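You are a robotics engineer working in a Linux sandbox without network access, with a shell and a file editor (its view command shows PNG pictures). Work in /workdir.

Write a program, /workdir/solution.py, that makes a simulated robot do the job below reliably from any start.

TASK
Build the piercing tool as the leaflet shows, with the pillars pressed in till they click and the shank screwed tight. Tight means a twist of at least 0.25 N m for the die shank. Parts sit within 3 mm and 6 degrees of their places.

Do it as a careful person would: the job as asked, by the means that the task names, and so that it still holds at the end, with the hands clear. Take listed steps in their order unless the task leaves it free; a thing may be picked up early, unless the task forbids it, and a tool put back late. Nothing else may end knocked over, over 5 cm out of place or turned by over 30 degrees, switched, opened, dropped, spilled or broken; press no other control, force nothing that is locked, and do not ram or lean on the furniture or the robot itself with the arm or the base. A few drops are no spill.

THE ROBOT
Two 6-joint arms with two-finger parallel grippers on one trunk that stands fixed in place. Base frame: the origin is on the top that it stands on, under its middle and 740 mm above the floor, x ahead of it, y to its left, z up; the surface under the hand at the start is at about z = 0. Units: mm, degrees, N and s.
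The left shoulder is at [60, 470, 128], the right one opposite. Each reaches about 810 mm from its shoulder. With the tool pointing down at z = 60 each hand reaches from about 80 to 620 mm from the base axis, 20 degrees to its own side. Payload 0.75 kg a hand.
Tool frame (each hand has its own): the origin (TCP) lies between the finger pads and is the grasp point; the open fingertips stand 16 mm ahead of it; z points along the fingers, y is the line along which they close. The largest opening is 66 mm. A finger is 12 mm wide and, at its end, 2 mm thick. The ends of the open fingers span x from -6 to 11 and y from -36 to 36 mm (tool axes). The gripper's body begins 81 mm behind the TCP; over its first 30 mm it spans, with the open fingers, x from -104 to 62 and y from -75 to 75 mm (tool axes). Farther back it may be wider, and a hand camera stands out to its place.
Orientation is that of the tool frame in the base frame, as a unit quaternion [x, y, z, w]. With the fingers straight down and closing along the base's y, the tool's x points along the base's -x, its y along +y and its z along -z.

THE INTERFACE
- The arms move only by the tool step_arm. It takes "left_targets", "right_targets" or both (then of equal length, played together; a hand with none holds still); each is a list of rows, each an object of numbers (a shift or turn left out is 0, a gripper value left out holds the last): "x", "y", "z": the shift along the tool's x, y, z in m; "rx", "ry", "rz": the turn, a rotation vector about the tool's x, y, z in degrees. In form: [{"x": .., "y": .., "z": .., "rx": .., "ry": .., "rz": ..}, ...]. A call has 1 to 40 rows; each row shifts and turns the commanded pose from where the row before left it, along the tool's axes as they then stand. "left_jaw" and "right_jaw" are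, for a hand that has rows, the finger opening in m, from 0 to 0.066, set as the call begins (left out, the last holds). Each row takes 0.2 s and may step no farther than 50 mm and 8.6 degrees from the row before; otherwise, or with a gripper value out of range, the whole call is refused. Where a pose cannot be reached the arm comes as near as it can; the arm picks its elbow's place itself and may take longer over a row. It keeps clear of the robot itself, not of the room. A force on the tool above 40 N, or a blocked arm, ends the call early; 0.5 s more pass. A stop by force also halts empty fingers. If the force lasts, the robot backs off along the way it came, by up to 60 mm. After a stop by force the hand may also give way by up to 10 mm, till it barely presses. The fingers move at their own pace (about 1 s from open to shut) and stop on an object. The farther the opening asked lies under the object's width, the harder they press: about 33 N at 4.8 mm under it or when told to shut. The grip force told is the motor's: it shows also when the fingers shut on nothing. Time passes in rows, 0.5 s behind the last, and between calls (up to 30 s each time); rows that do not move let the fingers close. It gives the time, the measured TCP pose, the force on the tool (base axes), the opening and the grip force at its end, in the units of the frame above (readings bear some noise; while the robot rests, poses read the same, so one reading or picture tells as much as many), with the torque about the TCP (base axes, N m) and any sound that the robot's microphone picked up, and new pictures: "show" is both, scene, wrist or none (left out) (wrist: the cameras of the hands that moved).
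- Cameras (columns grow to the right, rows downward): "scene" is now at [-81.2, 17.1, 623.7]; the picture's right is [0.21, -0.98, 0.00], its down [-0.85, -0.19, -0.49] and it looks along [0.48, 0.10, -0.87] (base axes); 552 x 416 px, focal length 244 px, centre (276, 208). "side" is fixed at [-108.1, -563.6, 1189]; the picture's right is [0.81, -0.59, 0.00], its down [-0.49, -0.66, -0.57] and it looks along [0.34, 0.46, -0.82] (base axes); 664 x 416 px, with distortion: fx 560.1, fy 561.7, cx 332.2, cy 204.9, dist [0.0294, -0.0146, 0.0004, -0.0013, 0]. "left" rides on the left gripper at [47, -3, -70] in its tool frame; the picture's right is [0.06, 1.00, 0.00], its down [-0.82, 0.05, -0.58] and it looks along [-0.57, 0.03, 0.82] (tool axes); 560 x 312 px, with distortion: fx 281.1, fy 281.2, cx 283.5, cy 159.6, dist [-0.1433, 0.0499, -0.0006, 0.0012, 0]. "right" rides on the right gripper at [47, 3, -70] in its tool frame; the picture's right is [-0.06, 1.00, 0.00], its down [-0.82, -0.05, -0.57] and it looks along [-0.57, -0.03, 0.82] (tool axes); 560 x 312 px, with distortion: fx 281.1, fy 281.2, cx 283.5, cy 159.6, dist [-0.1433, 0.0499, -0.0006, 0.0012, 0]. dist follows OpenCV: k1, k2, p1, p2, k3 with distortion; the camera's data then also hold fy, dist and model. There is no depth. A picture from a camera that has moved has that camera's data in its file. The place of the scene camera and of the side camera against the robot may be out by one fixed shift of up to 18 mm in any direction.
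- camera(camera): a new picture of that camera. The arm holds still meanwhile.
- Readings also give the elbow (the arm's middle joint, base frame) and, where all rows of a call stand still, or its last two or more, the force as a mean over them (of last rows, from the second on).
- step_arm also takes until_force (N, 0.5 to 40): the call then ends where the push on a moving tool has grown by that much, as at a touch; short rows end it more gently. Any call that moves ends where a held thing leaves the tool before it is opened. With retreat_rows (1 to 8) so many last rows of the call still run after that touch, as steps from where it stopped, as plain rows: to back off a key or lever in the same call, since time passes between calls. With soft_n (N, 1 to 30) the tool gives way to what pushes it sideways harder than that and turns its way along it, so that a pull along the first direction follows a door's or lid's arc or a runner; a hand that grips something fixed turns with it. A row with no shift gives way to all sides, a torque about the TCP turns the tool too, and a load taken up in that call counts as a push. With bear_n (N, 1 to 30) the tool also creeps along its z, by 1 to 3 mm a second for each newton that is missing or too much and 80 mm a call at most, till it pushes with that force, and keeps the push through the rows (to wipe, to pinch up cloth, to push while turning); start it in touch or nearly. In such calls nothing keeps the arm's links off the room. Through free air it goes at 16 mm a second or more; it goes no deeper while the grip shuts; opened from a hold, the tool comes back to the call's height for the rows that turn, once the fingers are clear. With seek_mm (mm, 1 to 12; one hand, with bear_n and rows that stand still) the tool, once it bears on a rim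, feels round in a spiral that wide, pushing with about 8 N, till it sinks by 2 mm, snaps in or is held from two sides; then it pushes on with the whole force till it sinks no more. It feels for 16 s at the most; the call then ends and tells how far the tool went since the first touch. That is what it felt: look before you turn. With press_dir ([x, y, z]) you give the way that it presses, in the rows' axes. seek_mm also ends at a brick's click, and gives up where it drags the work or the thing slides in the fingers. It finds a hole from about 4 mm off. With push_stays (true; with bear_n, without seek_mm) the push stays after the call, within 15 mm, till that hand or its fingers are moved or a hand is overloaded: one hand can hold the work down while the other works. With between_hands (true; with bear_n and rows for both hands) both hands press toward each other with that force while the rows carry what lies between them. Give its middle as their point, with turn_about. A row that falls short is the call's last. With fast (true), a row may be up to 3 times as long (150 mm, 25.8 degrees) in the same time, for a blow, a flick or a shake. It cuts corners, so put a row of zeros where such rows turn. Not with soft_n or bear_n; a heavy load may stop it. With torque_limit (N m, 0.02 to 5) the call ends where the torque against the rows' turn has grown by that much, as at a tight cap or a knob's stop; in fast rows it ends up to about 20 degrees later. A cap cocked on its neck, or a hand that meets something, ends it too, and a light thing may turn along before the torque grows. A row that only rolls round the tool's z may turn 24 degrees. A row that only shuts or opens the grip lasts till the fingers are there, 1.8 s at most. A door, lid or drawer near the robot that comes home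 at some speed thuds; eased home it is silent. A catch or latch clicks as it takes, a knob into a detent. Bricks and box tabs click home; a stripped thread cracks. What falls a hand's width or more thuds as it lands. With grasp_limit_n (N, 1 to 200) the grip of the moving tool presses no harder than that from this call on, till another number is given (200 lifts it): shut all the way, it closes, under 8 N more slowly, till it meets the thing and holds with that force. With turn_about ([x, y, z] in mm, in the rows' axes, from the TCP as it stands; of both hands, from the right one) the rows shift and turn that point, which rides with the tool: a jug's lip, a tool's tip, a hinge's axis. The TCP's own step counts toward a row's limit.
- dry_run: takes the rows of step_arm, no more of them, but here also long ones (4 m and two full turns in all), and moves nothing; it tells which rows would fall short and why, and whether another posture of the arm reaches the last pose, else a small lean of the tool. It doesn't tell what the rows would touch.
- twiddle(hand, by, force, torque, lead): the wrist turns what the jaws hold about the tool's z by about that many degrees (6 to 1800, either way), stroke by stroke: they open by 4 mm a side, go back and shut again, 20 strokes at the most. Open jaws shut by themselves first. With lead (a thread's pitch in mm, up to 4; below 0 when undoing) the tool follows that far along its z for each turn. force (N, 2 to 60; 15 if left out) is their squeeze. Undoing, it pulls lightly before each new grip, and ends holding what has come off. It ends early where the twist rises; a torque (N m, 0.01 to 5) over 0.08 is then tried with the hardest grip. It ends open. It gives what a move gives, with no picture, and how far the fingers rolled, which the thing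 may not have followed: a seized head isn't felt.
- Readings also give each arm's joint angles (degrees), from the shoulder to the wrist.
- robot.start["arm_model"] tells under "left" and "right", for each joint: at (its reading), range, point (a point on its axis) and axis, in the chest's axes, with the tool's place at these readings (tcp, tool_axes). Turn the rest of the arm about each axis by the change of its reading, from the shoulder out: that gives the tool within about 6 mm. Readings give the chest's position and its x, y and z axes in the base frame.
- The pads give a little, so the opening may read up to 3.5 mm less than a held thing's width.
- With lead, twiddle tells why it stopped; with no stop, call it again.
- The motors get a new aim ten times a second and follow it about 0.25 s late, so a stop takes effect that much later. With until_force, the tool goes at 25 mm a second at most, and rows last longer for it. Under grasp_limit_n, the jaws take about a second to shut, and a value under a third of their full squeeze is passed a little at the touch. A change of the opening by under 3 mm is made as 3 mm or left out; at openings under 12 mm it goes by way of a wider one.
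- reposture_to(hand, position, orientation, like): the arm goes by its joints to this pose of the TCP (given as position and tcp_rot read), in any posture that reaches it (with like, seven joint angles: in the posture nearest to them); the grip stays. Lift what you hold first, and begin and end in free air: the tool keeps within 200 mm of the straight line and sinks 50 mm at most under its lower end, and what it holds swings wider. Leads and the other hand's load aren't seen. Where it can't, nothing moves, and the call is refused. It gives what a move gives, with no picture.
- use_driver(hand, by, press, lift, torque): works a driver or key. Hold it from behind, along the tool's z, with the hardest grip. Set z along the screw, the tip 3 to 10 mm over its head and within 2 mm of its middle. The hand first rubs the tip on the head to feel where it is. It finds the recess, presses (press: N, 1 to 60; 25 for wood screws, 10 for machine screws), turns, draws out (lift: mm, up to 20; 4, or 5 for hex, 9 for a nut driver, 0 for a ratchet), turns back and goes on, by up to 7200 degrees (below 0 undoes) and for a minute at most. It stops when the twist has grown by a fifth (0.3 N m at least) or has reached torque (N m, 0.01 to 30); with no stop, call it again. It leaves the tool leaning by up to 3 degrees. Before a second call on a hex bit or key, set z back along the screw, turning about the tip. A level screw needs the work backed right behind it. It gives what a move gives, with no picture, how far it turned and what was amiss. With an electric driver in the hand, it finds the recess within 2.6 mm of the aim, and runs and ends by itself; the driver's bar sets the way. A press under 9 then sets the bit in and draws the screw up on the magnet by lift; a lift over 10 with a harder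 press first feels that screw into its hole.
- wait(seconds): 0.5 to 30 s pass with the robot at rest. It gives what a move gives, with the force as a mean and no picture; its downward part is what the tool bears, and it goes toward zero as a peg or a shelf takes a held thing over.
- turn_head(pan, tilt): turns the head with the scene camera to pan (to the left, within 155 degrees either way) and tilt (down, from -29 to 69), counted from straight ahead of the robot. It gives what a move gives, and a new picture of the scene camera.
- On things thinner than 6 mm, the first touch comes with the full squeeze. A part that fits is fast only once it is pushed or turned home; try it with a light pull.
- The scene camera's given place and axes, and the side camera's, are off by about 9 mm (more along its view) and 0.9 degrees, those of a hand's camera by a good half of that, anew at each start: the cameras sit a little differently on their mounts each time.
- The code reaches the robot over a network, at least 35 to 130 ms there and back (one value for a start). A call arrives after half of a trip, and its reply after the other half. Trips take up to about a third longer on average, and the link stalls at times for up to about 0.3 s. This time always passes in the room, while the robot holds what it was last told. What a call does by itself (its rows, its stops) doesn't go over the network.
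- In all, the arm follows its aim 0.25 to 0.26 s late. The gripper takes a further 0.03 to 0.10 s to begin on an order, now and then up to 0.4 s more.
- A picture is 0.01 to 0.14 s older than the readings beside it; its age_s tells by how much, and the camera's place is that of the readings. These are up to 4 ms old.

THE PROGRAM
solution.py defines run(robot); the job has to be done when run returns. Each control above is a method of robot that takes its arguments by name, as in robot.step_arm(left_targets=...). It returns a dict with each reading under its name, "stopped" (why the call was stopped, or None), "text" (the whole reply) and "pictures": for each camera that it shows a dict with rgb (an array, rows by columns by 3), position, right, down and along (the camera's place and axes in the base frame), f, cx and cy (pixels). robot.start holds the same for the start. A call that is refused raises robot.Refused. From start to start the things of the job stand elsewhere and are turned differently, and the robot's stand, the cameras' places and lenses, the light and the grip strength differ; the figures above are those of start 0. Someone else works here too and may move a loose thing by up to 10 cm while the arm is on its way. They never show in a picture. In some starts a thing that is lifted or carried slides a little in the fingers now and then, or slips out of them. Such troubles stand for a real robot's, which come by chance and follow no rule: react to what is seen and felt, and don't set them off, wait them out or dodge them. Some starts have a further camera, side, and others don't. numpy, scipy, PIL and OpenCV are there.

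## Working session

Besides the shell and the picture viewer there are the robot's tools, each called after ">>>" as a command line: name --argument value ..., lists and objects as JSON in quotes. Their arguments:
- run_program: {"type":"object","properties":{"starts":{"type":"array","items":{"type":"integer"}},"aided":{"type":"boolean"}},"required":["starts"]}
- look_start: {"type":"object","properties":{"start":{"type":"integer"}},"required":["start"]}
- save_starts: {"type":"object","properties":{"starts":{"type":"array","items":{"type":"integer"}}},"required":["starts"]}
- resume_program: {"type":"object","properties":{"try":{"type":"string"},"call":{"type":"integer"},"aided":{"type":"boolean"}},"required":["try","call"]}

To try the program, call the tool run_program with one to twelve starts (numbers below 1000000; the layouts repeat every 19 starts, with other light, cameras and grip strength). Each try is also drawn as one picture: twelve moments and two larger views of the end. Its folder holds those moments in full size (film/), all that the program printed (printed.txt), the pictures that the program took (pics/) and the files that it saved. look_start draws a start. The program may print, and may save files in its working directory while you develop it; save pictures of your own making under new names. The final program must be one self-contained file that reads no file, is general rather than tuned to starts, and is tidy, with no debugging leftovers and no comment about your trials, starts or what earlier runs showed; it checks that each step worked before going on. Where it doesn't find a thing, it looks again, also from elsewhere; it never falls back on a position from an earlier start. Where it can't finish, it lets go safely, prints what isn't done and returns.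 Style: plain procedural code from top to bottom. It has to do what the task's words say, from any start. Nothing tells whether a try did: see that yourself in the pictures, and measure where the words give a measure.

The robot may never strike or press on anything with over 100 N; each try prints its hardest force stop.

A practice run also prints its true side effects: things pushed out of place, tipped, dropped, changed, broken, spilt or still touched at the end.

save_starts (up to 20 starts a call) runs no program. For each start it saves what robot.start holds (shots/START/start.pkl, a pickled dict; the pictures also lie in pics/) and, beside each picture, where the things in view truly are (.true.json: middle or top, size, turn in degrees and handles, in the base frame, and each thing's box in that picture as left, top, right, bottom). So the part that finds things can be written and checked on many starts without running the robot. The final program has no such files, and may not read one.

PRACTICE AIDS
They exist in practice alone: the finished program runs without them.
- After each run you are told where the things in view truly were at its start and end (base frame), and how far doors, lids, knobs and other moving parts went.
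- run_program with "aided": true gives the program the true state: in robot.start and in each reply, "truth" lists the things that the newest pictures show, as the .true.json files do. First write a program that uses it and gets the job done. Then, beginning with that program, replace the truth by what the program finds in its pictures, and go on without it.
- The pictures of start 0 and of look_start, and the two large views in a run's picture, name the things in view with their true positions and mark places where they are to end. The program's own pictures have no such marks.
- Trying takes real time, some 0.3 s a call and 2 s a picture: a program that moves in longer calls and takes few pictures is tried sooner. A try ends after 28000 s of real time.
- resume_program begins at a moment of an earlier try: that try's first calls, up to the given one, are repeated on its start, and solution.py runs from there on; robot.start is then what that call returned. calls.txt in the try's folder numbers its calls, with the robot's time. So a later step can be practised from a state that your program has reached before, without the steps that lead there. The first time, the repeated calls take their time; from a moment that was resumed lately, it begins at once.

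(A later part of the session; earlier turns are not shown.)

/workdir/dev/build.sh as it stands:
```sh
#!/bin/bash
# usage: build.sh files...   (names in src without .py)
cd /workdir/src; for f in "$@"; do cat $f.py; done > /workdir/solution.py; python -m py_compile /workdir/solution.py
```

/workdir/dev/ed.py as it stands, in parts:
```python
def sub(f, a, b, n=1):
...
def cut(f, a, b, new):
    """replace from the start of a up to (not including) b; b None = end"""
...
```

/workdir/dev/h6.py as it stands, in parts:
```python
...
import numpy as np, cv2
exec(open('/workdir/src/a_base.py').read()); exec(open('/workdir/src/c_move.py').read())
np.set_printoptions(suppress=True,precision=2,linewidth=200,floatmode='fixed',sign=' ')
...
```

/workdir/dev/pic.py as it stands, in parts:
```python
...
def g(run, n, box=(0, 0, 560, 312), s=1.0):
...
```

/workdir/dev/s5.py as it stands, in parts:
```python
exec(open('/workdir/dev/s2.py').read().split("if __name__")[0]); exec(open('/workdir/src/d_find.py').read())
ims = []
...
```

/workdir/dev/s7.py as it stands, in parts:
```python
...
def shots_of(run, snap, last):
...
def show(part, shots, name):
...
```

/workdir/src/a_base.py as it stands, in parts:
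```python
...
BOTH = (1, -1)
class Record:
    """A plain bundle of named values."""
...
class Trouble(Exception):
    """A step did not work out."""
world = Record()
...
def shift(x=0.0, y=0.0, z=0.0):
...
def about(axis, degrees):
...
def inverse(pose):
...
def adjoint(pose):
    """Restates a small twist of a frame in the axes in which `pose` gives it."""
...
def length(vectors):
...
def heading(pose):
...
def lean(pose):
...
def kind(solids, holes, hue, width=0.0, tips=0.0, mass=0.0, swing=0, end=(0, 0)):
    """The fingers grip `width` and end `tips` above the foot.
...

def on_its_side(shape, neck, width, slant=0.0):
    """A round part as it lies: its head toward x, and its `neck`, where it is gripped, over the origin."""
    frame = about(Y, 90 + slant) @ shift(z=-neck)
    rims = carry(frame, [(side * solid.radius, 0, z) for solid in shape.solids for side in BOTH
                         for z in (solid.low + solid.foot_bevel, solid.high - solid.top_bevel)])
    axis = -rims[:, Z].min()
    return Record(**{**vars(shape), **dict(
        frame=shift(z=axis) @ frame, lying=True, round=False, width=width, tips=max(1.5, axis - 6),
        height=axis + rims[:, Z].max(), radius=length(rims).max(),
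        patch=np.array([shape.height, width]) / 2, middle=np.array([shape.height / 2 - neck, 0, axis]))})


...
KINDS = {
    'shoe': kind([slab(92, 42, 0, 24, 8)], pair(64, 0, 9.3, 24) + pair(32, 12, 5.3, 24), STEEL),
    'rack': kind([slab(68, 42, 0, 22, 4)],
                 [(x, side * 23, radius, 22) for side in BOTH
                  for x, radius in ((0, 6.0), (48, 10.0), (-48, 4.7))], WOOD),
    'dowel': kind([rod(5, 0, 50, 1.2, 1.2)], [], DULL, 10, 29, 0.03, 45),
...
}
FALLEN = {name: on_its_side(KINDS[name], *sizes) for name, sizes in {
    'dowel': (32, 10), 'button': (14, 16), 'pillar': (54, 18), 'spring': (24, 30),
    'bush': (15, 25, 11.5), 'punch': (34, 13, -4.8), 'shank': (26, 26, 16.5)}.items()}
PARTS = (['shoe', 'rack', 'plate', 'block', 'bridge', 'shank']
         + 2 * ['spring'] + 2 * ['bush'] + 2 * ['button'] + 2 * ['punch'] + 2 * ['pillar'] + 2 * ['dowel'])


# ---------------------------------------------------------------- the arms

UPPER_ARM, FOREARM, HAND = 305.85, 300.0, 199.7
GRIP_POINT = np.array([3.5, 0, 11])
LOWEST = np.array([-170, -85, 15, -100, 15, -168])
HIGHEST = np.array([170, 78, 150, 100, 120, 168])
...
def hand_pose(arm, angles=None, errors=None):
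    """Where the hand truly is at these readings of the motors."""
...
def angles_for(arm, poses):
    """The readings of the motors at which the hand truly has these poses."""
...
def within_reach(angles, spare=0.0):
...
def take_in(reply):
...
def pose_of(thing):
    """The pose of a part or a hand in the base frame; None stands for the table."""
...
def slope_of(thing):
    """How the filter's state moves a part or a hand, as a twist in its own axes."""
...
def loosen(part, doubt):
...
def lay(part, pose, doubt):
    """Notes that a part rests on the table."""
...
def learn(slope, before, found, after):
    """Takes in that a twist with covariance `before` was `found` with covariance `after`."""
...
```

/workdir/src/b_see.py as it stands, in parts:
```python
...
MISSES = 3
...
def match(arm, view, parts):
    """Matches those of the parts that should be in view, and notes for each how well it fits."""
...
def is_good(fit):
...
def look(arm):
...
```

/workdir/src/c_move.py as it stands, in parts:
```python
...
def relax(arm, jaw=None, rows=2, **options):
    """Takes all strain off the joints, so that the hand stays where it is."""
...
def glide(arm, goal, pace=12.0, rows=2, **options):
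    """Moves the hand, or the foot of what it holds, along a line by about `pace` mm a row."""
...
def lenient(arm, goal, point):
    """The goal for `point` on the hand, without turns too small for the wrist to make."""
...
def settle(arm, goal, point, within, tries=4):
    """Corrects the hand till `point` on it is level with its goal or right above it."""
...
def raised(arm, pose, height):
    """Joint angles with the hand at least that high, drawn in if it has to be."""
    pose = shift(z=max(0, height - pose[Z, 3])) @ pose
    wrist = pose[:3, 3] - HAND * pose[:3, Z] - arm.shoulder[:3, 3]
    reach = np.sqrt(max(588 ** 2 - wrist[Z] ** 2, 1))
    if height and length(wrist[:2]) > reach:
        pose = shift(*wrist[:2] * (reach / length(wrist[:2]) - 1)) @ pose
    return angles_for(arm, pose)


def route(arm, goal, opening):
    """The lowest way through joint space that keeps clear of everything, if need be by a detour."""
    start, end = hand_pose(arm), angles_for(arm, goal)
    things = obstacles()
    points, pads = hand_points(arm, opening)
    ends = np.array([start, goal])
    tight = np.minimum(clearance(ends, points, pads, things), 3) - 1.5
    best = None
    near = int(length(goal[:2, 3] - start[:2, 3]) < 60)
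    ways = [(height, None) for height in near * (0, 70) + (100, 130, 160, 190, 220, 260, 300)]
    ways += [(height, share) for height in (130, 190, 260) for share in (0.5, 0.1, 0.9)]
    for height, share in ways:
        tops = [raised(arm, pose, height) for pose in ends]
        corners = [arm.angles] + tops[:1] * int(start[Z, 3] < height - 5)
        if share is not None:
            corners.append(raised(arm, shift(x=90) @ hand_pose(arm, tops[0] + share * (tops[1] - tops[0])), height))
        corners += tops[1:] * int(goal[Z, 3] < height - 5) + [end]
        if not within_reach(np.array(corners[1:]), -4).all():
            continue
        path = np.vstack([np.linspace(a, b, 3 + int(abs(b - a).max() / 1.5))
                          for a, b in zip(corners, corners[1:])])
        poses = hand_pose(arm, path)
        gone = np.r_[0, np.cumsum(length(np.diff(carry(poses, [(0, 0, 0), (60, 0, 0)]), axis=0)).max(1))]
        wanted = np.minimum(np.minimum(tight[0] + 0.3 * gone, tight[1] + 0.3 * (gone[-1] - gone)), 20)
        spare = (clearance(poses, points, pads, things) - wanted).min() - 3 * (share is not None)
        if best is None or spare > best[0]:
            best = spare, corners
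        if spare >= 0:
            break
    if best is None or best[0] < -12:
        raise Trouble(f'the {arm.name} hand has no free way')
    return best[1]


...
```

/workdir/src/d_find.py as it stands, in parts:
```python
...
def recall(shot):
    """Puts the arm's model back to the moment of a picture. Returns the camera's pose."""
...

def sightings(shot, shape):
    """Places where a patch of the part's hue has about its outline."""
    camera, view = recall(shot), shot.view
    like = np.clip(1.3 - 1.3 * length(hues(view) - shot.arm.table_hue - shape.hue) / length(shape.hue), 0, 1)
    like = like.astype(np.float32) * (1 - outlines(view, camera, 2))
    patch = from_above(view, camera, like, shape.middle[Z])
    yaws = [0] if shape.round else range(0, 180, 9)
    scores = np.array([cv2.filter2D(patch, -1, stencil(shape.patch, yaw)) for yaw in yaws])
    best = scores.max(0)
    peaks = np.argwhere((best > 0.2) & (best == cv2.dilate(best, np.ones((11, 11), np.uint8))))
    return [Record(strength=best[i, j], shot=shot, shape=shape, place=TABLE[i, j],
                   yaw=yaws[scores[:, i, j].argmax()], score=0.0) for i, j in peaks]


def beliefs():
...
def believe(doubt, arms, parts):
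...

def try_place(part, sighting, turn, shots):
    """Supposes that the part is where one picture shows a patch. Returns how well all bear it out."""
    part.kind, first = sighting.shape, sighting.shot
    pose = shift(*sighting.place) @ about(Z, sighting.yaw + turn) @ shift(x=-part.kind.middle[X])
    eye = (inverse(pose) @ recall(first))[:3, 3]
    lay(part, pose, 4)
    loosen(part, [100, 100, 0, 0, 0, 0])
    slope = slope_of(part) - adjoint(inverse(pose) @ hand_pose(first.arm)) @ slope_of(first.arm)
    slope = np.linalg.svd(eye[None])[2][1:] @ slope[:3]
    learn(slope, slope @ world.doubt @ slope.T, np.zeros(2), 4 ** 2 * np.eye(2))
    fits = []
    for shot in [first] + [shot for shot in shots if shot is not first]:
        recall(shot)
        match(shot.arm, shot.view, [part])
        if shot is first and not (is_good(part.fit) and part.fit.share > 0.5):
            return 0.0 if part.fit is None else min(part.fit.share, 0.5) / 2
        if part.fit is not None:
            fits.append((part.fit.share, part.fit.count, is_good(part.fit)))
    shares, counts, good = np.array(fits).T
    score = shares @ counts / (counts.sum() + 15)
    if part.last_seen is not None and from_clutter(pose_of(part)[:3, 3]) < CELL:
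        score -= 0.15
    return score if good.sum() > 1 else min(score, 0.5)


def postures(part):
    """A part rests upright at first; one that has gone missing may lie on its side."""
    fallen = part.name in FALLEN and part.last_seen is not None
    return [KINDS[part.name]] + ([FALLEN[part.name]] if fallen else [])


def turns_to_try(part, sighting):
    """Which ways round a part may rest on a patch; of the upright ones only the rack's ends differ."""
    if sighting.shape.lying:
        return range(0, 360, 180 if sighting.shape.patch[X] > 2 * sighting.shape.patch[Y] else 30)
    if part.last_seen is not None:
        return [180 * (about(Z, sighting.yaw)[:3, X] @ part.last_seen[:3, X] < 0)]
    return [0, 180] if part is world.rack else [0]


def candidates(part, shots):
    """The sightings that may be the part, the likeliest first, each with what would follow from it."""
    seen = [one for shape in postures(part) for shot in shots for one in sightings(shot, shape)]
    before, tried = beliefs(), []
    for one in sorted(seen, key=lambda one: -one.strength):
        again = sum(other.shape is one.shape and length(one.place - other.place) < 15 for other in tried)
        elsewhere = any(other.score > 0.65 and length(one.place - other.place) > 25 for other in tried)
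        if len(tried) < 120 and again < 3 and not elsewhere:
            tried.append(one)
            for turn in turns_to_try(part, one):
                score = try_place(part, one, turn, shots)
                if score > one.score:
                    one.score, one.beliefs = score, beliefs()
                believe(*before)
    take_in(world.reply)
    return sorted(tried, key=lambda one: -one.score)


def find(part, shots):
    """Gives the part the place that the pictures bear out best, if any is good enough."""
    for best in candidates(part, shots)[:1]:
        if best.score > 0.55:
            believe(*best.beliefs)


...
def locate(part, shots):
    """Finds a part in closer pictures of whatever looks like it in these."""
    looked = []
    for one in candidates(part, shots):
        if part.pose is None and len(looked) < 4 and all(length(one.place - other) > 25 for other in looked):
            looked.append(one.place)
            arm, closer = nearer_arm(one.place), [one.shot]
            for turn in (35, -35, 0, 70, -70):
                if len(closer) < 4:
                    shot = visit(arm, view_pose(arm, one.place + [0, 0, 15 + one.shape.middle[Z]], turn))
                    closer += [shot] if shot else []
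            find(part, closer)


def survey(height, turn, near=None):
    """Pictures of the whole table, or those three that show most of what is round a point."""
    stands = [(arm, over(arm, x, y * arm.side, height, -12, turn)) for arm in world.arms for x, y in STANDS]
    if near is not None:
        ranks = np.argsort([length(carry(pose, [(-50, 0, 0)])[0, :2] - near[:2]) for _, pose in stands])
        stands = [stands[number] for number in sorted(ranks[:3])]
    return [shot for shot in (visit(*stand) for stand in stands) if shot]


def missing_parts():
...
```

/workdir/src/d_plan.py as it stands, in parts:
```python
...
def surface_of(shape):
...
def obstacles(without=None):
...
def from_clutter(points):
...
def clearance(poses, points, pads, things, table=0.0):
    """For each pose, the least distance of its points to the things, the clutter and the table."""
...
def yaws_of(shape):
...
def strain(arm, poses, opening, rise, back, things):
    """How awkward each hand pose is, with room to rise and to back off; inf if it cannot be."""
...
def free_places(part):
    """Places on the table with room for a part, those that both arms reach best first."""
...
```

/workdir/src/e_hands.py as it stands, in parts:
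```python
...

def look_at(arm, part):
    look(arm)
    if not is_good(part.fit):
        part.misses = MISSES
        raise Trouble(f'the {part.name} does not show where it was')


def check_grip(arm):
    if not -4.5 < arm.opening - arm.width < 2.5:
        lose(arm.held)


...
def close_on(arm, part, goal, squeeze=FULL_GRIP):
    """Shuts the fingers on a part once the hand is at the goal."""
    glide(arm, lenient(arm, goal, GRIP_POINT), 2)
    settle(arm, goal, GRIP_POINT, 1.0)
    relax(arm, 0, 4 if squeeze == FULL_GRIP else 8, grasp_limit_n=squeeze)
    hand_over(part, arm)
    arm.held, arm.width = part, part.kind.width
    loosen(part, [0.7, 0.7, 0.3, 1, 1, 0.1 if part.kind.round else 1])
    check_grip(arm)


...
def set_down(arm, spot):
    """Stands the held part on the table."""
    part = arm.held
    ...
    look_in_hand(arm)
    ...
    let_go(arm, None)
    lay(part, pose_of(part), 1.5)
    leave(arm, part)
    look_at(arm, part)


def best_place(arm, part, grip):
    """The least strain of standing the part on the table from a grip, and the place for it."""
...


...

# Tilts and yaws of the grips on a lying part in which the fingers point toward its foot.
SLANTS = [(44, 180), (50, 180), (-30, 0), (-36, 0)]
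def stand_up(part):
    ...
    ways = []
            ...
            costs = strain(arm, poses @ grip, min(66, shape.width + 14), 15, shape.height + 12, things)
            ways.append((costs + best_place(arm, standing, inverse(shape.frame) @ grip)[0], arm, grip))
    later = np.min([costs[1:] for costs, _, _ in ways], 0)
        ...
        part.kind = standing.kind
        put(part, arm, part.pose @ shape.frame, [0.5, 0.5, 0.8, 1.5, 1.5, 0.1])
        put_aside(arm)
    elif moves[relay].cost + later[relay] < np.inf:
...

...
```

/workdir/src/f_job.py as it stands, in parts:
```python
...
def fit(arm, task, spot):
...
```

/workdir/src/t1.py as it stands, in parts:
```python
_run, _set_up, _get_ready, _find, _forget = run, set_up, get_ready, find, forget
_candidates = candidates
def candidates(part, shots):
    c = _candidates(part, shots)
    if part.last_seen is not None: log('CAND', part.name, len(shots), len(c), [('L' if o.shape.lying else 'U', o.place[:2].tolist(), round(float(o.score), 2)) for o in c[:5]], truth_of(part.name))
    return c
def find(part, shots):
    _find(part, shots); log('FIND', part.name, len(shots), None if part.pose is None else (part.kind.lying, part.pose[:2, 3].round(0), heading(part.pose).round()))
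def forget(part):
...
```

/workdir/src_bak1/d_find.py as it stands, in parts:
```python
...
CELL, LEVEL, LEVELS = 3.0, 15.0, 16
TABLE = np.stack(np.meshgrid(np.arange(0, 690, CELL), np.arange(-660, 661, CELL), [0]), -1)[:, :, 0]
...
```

View /workdir/v/a.png

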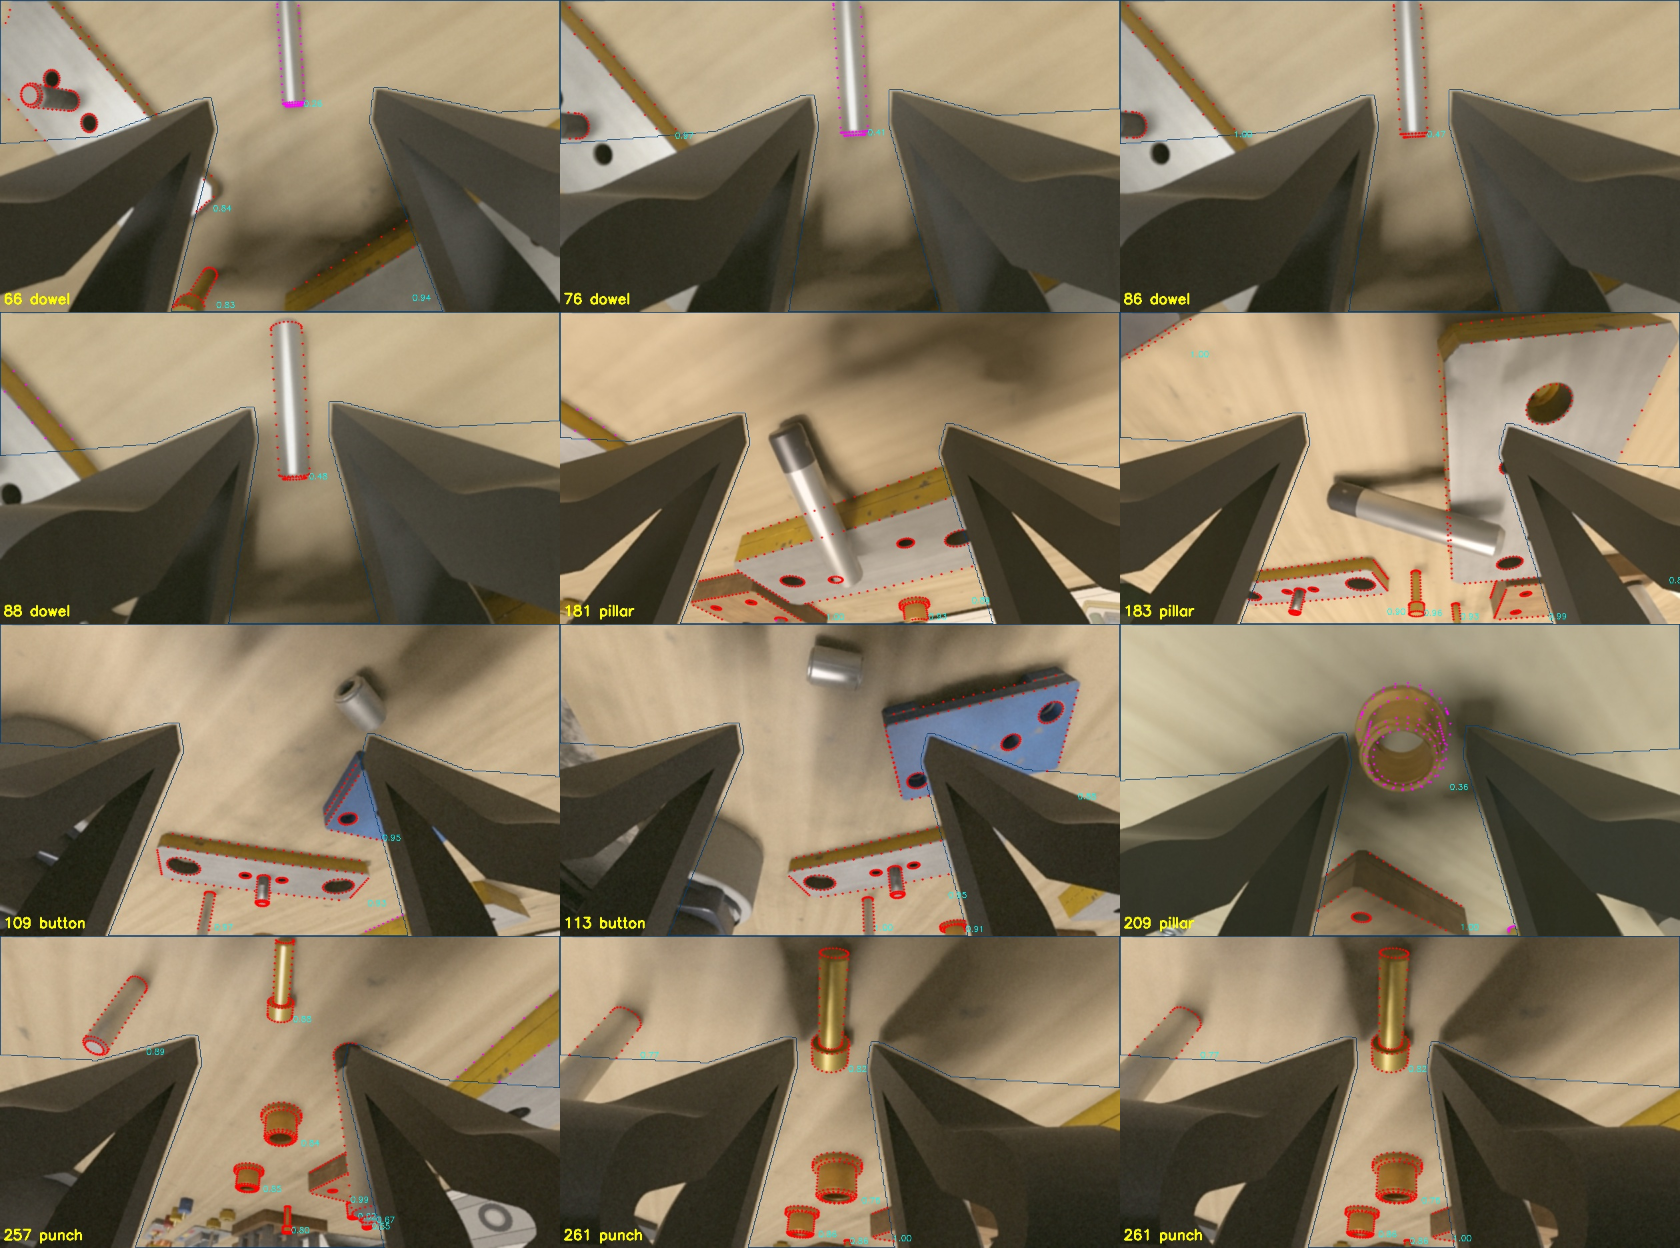

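```bash
cd /workdir; python - <<'EOF'
exec(open('/workdir/dev/pic.py').read())
import os
print([int(f[1:5]) for f in sorted(os.listdir('/workdir/runs/024_start96')) if f.startswith('o01')][8:30])
a = [g('024_start102', 113, (230, 0, 330, 75), 3.5), g('024_start102', 109, (310, 40, 410, 115), 3.5), g('024_start96', 183, (190, 160, 290, 235), 3.5)]
O = [int(f[1:5]) for f in sorted(os.listdir('/workdir/runs/024_start96')) if f.startswith('o01')]
b = [g('024_start96', n, (210, 30, 370, 150), 3.5 / 1.6) for n in [n for n in O if 126 < n < 141][:3]]
b = [cv2.resize(x, a[0].shape[1::-1]) for x in b]
cv2.imwrite('/workdir/v/b.png', np.vstack([np.hstack(a), np.hstack(b)]))
EOF
```

```text
[128, 131, 133, 135, 137, 139, 143, 146, 151, 159, 161, 163, 167, 173, 175, 178, 181, 183, 185, 188, 190, 192]
```

View /workdir/v/b.png

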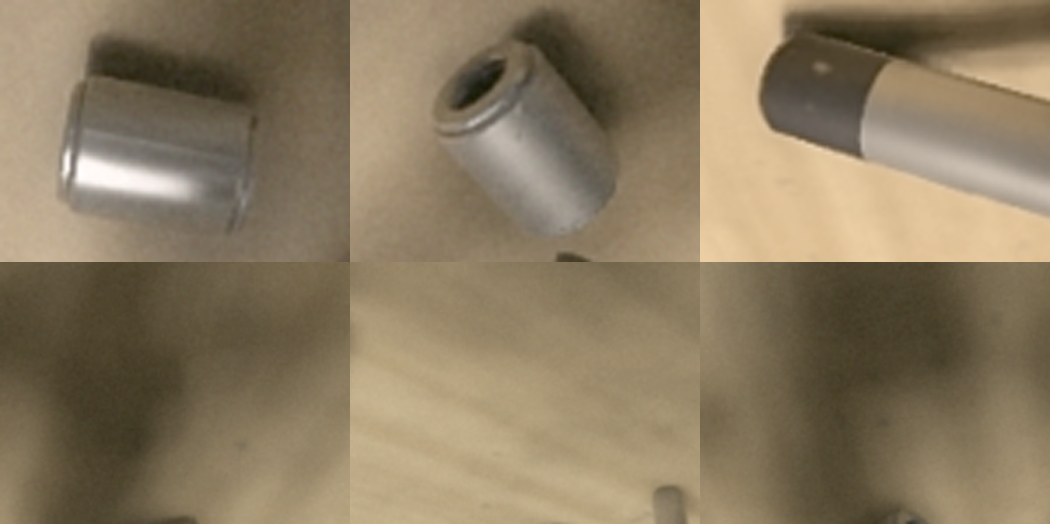

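```bash
cd /workdir; cat > /tmp/e4.py <<'EOF'
exec(open('/workdir/dev/ed.py').read())
sub('a_base.py', '''def on_its_side(shape, neck, width, slant=0.0):
    """A round part as it lies: its head toward x, and its `neck`, where it is gripped, over the origin."""''', '''def on_its_side(shape, neck, width, slant=0.0, rights=0.0, marks=()):
    """A round part as it lies: its head toward x, and its `neck`, where it is gripped, over the origin.

    Stood up again, it `rights` itself from a lean of so many degrees. `marks` tell its ends apart.
    """''')
sub('a_base.py', '''        height=axis + rims[:, Z].max(), radius=length(rims).max(),
''', '''        height=axis + rims[:, Z].max(), radius=length(rims).max(), rights=rights, holes=[*shape.holes, *marks],
''')
cut('a_base.py', 'FALLEN = {', 'PARTS = (', '''FALLEN = {
    'dowel': on_its_side(KINDS['dowel'], 32, 10),
    'button': on_its_side(KINDS['button'], 14, 16, rights=8),
    'pillar': on_its_side(KINDS['pillar'], 54, 18, marks=2 * [(0, 0, 9, 20)]),
    'spring': on_its_side(KINDS['spring'], 24, 30, rights=10),
    'bush': on_its_side(KINDS['bush'], 15, 25, slant=11.5, rights=22),
    'punch': on_its_side(KINDS['punch'], 34, 13, slant=-4.8),
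    'shank': on_its_side(KINDS['shank'], 27, 26, slant=17.5, rights=30),
}
''')
sub('c_move.py', '''    return angles_for(arm, pose)


def route''', '''    return np.clip(angles_for(arm, pose), LOWEST, HIGHEST)


def route''')
sub('c_move.py', '''        if not within_reach(np.array(corners[1:]), -4).all():
            continue
''', '')
sub('c_move.py', '''    best = None
    near''', '''    best = (-np.inf, None)
    near''')
sub('c_move.py', "if best is None or spare > best[0]:", "if spare > best[0]:")
sub('c_move.py', "if best is None or best[0] < -12:", "if best[0] < -12 or not within_reach(end, -4):")
cut('d_find.py', 'def try_place', 'def postures', '''def try_place(part, sighting, stance, shots):
    """Supposes that the part is where one picture shows a patch. Returns how well all bear it out.

    `stance` turns the part on that patch; if it also raises it, the part rests on something else.
    """
    part.kind, first, propped = sighting.shape, sighting.shot, stance[Z, 3] > 0
    pose = shift(*sighting.place) @ about(Z, sighting.yaw) @ stance @ shift(x=-part.kind.middle[X])
    eye = (inverse(pose) @ recall(first))[:3, 3]
    lay(part, pose, 4)
    part.pose = pose
    loosen(part, [100, 100, 8 * propped, 6 * propped * (not part.kind.lying), 6 * propped, 0])
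    slope = slope_of(part) - adjoint(inverse(pose) @ hand_pose(first.arm)) @ slope_of(first.arm)
    slope = np.linalg.svd(eye[None])[2][1:] @ slope[:3]
    learn(slope, slope @ world.doubt @ slope.T, np.zeros(2), (9 if propped else 4) ** 2 * np.eye(2))
    fits = []
    for shot in [first] + [shot for shot in shots if shot is not first]:
        recall(shot)
        match(shot.arm, shot.view, [part])
        if shot is first and not (is_good(part.fit) and part.fit.share > 0.5):
            return 0.0 if part.fit is None else min(part.fit.share, 0.5) / 2
        if part.fit is not None:
            fits.append((part.fit.share, part.fit.count, is_good(part.fit)))
    shares, counts, good = np.array(fits).T
    score = shares @ counts / (counts.sum() + 15)
    if part.last_seen is not None:
        room = clearance(pose_of(part)[None], surface_of(part.kind), 0, obstacles(part))[0]
        score -= 0.15 * (from_clutter(pose_of(part)[:3, 3]) < CELL) + 0.3 * (room < -4) + 0.03 * propped
    return score if good.sum() > 1 else min(score, 0.5)


''')
cut('d_find.py', 'def turns_to_try', 'def find(', '''def stances(part, sighting, propped):
    """How a part may be turned on a patch, flat or `propped`; of the upright ones only the rack's ends differ."""
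    shape = sighting.shape
    if shape.lying:
        turns = range(0, 360, 180 if shape.patch[X] > 2 * shape.patch[Y] else 45)
    elif part.last_seen is not None:
        turns = [180 * (about(Z, sighting.yaw)[:3, X] @ part.last_seen[:3, X] < 0)]
    else:
        turns = [0, 180] if part is world.rack else [0]
    if not propped:
        return about(Z, turns)
    axes = () if shape.round else (Y,) if shape.lying else (X, Y)
    slants = [shift(z=18)] + [shift(z=12) @ about(axis, side * 16) for axis in axes for side in BOTH]
    return [about(Z, turn) @ slant for turn in turns for slant in slants]


def weigh(part, sighting, shots, propped):
    """Notes how well the pictures bear out a sighting at best, and what would follow from it."""
    before = beliefs()
    for stance in stances(part, sighting, propped):
        score = try_place(part, sighting, stance, shots)
        if score > sighting.score:
            sighting.score, sighting.beliefs = score, beliefs()
        believe(*before)
    take_in(world.reply)


def candidates(part, shots):
    """The sightings that may be the part, the likeliest first."""
    seen = [one for shape in postures(part) for shot in shots for one in sightings(shot, shape)]
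    tried = []
    for one in sorted(seen, key=lambda one: -one.strength):
        again = sum(other.shape is one.shape and length(one.place - other.place) < 15 for other in tried)
        elsewhere = any(other.score > 0.65 and length(one.place - other.place) > 25 for other in tried)
        if len(tried) < 120 and again < 3 and not elsewhere:
            tried.append(one)
            weigh(part, one, shots, False)
    if part.last_seen is not None and all(one.score < 0.6 for one in tried):
        for one in sorted(tried, key=lambda one: length(one.place - part.last_seen[:3, 3]) / 400 - one.score)[:6]:
            weigh(part, one, shots, True)
    return sorted(tried, key=lambda one: -one.score)


''')
sub('d_find.py', '''    peaks = np.argwhere((best > 0.2) &''', '''    if near is not None:
        best[length(TABLE - near) > 150] = 0
    peaks = np.argwhere((best > 0.2) &''')
sub('d_find.py', 'def sightings(shot, shape):', 'def sightings(shot, shape, near):')
sub('d_find.py', 'def candidates(part, shots):', 'def candidates(part, shots, near=None):')
sub('d_find.py', 'in sightings(shot, shape)]', 'in sightings(shot, shape, near)]')
sub('d_find.py', 'def find(part, shots):', 'def find(part, shots, near=None):')
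sub('d_find.py', 'in candidates(part, shots)[:1]:', 'in candidates(part, shots, near)[:1]:')
sub('d_find.py', 'find(part, closer)', 'find(part, closer, one.place)')
sub('t1.py', 'def candidates(part, shots):\n    c = _candidates(part, shots)', 'def candidates(part, shots, near=None):\n    c = _candidates(part, shots, near)')
sub('t1.py', 'def find(part, shots):\n    _find(part, shots);', 'def find(part, shots, near=None):\n    _find(part, shots, near);')
cut('e_hands.py', 'def look_at(', 'def check_grip', '''def look_at(arm, part):
    view = look(arm)
    if not is_good(part.fit):
        loosen(part, [2, 2, 0, 0, 0, 0])
        match(arm, view, [part])
    if part.fit is None or part.fit.share < 0.28:
        part.misses = MISSES
        raise Trouble(f'the {part.name} does not show where it was')


''')
sub('e_hands.py', '''    settle(arm, goal, GRIP_POINT, 1.0)
    relax(arm, 0, 4''', '''    settle(arm, goal, GRIP_POINT, 1.0)
    if part.kind.lying and part.kind.tips < 2:
        glide(arm, lenient(arm, shift(z=-2) @ goal, GRIP_POINT), 2, push=1)
    relax(arm, 0, 4''')
cut('e_hands.py', 'def best_place', '# Tilts and yaws', '''def best_place(arm, part, grip, slant):
    """The least strain of standing the part on the table from a grip, and the place for it."""
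    places = np.vstack([place @ about(Z, yaws_of(part.kind)) for place in free_places(part)])
    places = places @ shift(z=part.kind.radius * np.sin(np.radians(slant))) @ about(Y, slant)
    costs = strain(arm, places @ grip, part.kind.width + 9, 15, 25, obstacles(part))
    return costs.min(), Record(on=None, pose=places[costs.argmin()])


def put_aside(arm, slant=0.0):
    cost, spot = best_place(arm, arm.held, inverse(arm.held.pose), slant)
    if cost == np.inf:
        raise Trouble(f'there is no room for the {arm.held.name}')
    set_down(arm, spot)


''')
sub('e_hands.py', "inverse(shape.frame) @ grip)[0], arm, grip))", "inverse(shape.frame) @ grip, shape.rights)[0], arm, grip))")
sub('e_hands.py', '''[0.5, 0.5, 0.8, 1.5, 1.5, 0.1])
        put_aside(arm)''', '''[0.5, 0.5, 0.8, 1.5, 1.5, 0.1])
        put_aside(arm, shape.rights)''')
sub('e_hands.py', "    lay(part, pose_of(part), 1.5)\n", "    lay(part, pose_of(part), 1.5 + lean(spot.pose) / 10)\n")
EOF
python /tmp/e4.py; cat > /tmp/t.py <<'EOF'
exec(open('/workdir/dev/s7.py').read())
def run_(run, snap, last, pick_, name=None):
    shots = shots_of(run, snap, last); shots = [s for s in shots if s.n in pick_]
    part = missing_parts()[0]; t0 = time.time()
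    c = candidates(part, shots)
    print(run, part.name, [s.n for s in shots], '%.1fs' % (time.time() - t0), [('L' if o.shape.lying else 'U', o.place[:2].tolist(), round(float(o.score), 2)) for o in c[:4]])
    believe(*c[0].beliefs); print('   ', pose_of(part)[:3, 3], heading(part.pose), lean(part.pose))
    if name: show(part, shots, name)
    return part, shots
run_('024_start96', 170, 186, (173, 175, 178))
run_('024_start96', 170, 186, (175, 181, 183, 185), 'a')
part, shots = run_('024_start102', 134, 148, range(141, 149))
for z in (17, 18, 19, 20, 21, 22, 23):
    part.kind.holes = 2 * [(0, 0, 9, z)]; b = beliefs(); r = []
    for s in shots: recall(s); match(s.arm, s.view, [part]); r.append(part.fit.share); believe(*b)
    print(z, np.array(r))
run_('024_start102', 101 if 0 else 99, 115, range(107, 116))
EOF
python /tmp/t.py | cut -c1-200
```

```text
024_start96 pillar [173, 175, 178] 6.0s [('L', [279.0, 15.0], 0.55), ('L', [261.0, 9.0], 0.52), ('L', [282.0, -12.0], 0.41), ('L', [597.0, 75.0], 0.35)]
    [292.26   3.53  13.23] -3.349385383168003 14.532919241253945
024_start96 pillar [175, 181, 183, 185] 6.6s [('L', [276.0, -6.0], 0.71), ('L', [276.0, -24.0], 0.52), ('L', [546.0, 39.0], 0.45), ('L', [282.0, -12.0], 0.37)]
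    [293.28  -0.47  18.36] -4.795659131714641 20.722280202257352
024_start102 pillar [142, 144, 146, 148] 2.2s [('L', [186.0, -105.0], 0.7), ('L', [189.0, -105.0], 0.69), ('L', [186.0, -108.0], 0.69), ('U', [177.0, -117.0], 0.14)]
    [ 185.65 -114.11    0.01] -95.61122523282505 0.0002493121380838572
17 [0.61 0.58 0.67 0.54]
18 [0.6  0.55 0.69 0.53]
19 [0.7  0.72 0.79 0.65]
20 [0.7  0.71 0.83 0.63]
21 [0.6  0.61 0.67 0.55]
22 [0.57 0.59 0.68 0.5 ]
23 [0.58 0.59 0.68 0.51]
024_start102 button [107, 109, 111, 113] 19.6s [('L', [90.0, 162.0], 0.51), ('L', [84.0, 162.0], 0.51), ('L', [108.0, 114.0], 0.5), ('L', [24.0, -42.0], 0.48)]
    [ 82.75 162.47  -0.  ] 177.33615723638908 0.0008779022744153665
```

```bash
cd /workdir; sed -i 's/(0, 0, 9, 20)/(0, 0, 9, 19.5)/' src/a_base.py; dev/build.sh a_base b_see c_move d_plan d_find e_hands f_job z_dbg t1; python -m pyflakes solution.py 2>/dev/null | head
```

```text
(no output)
```

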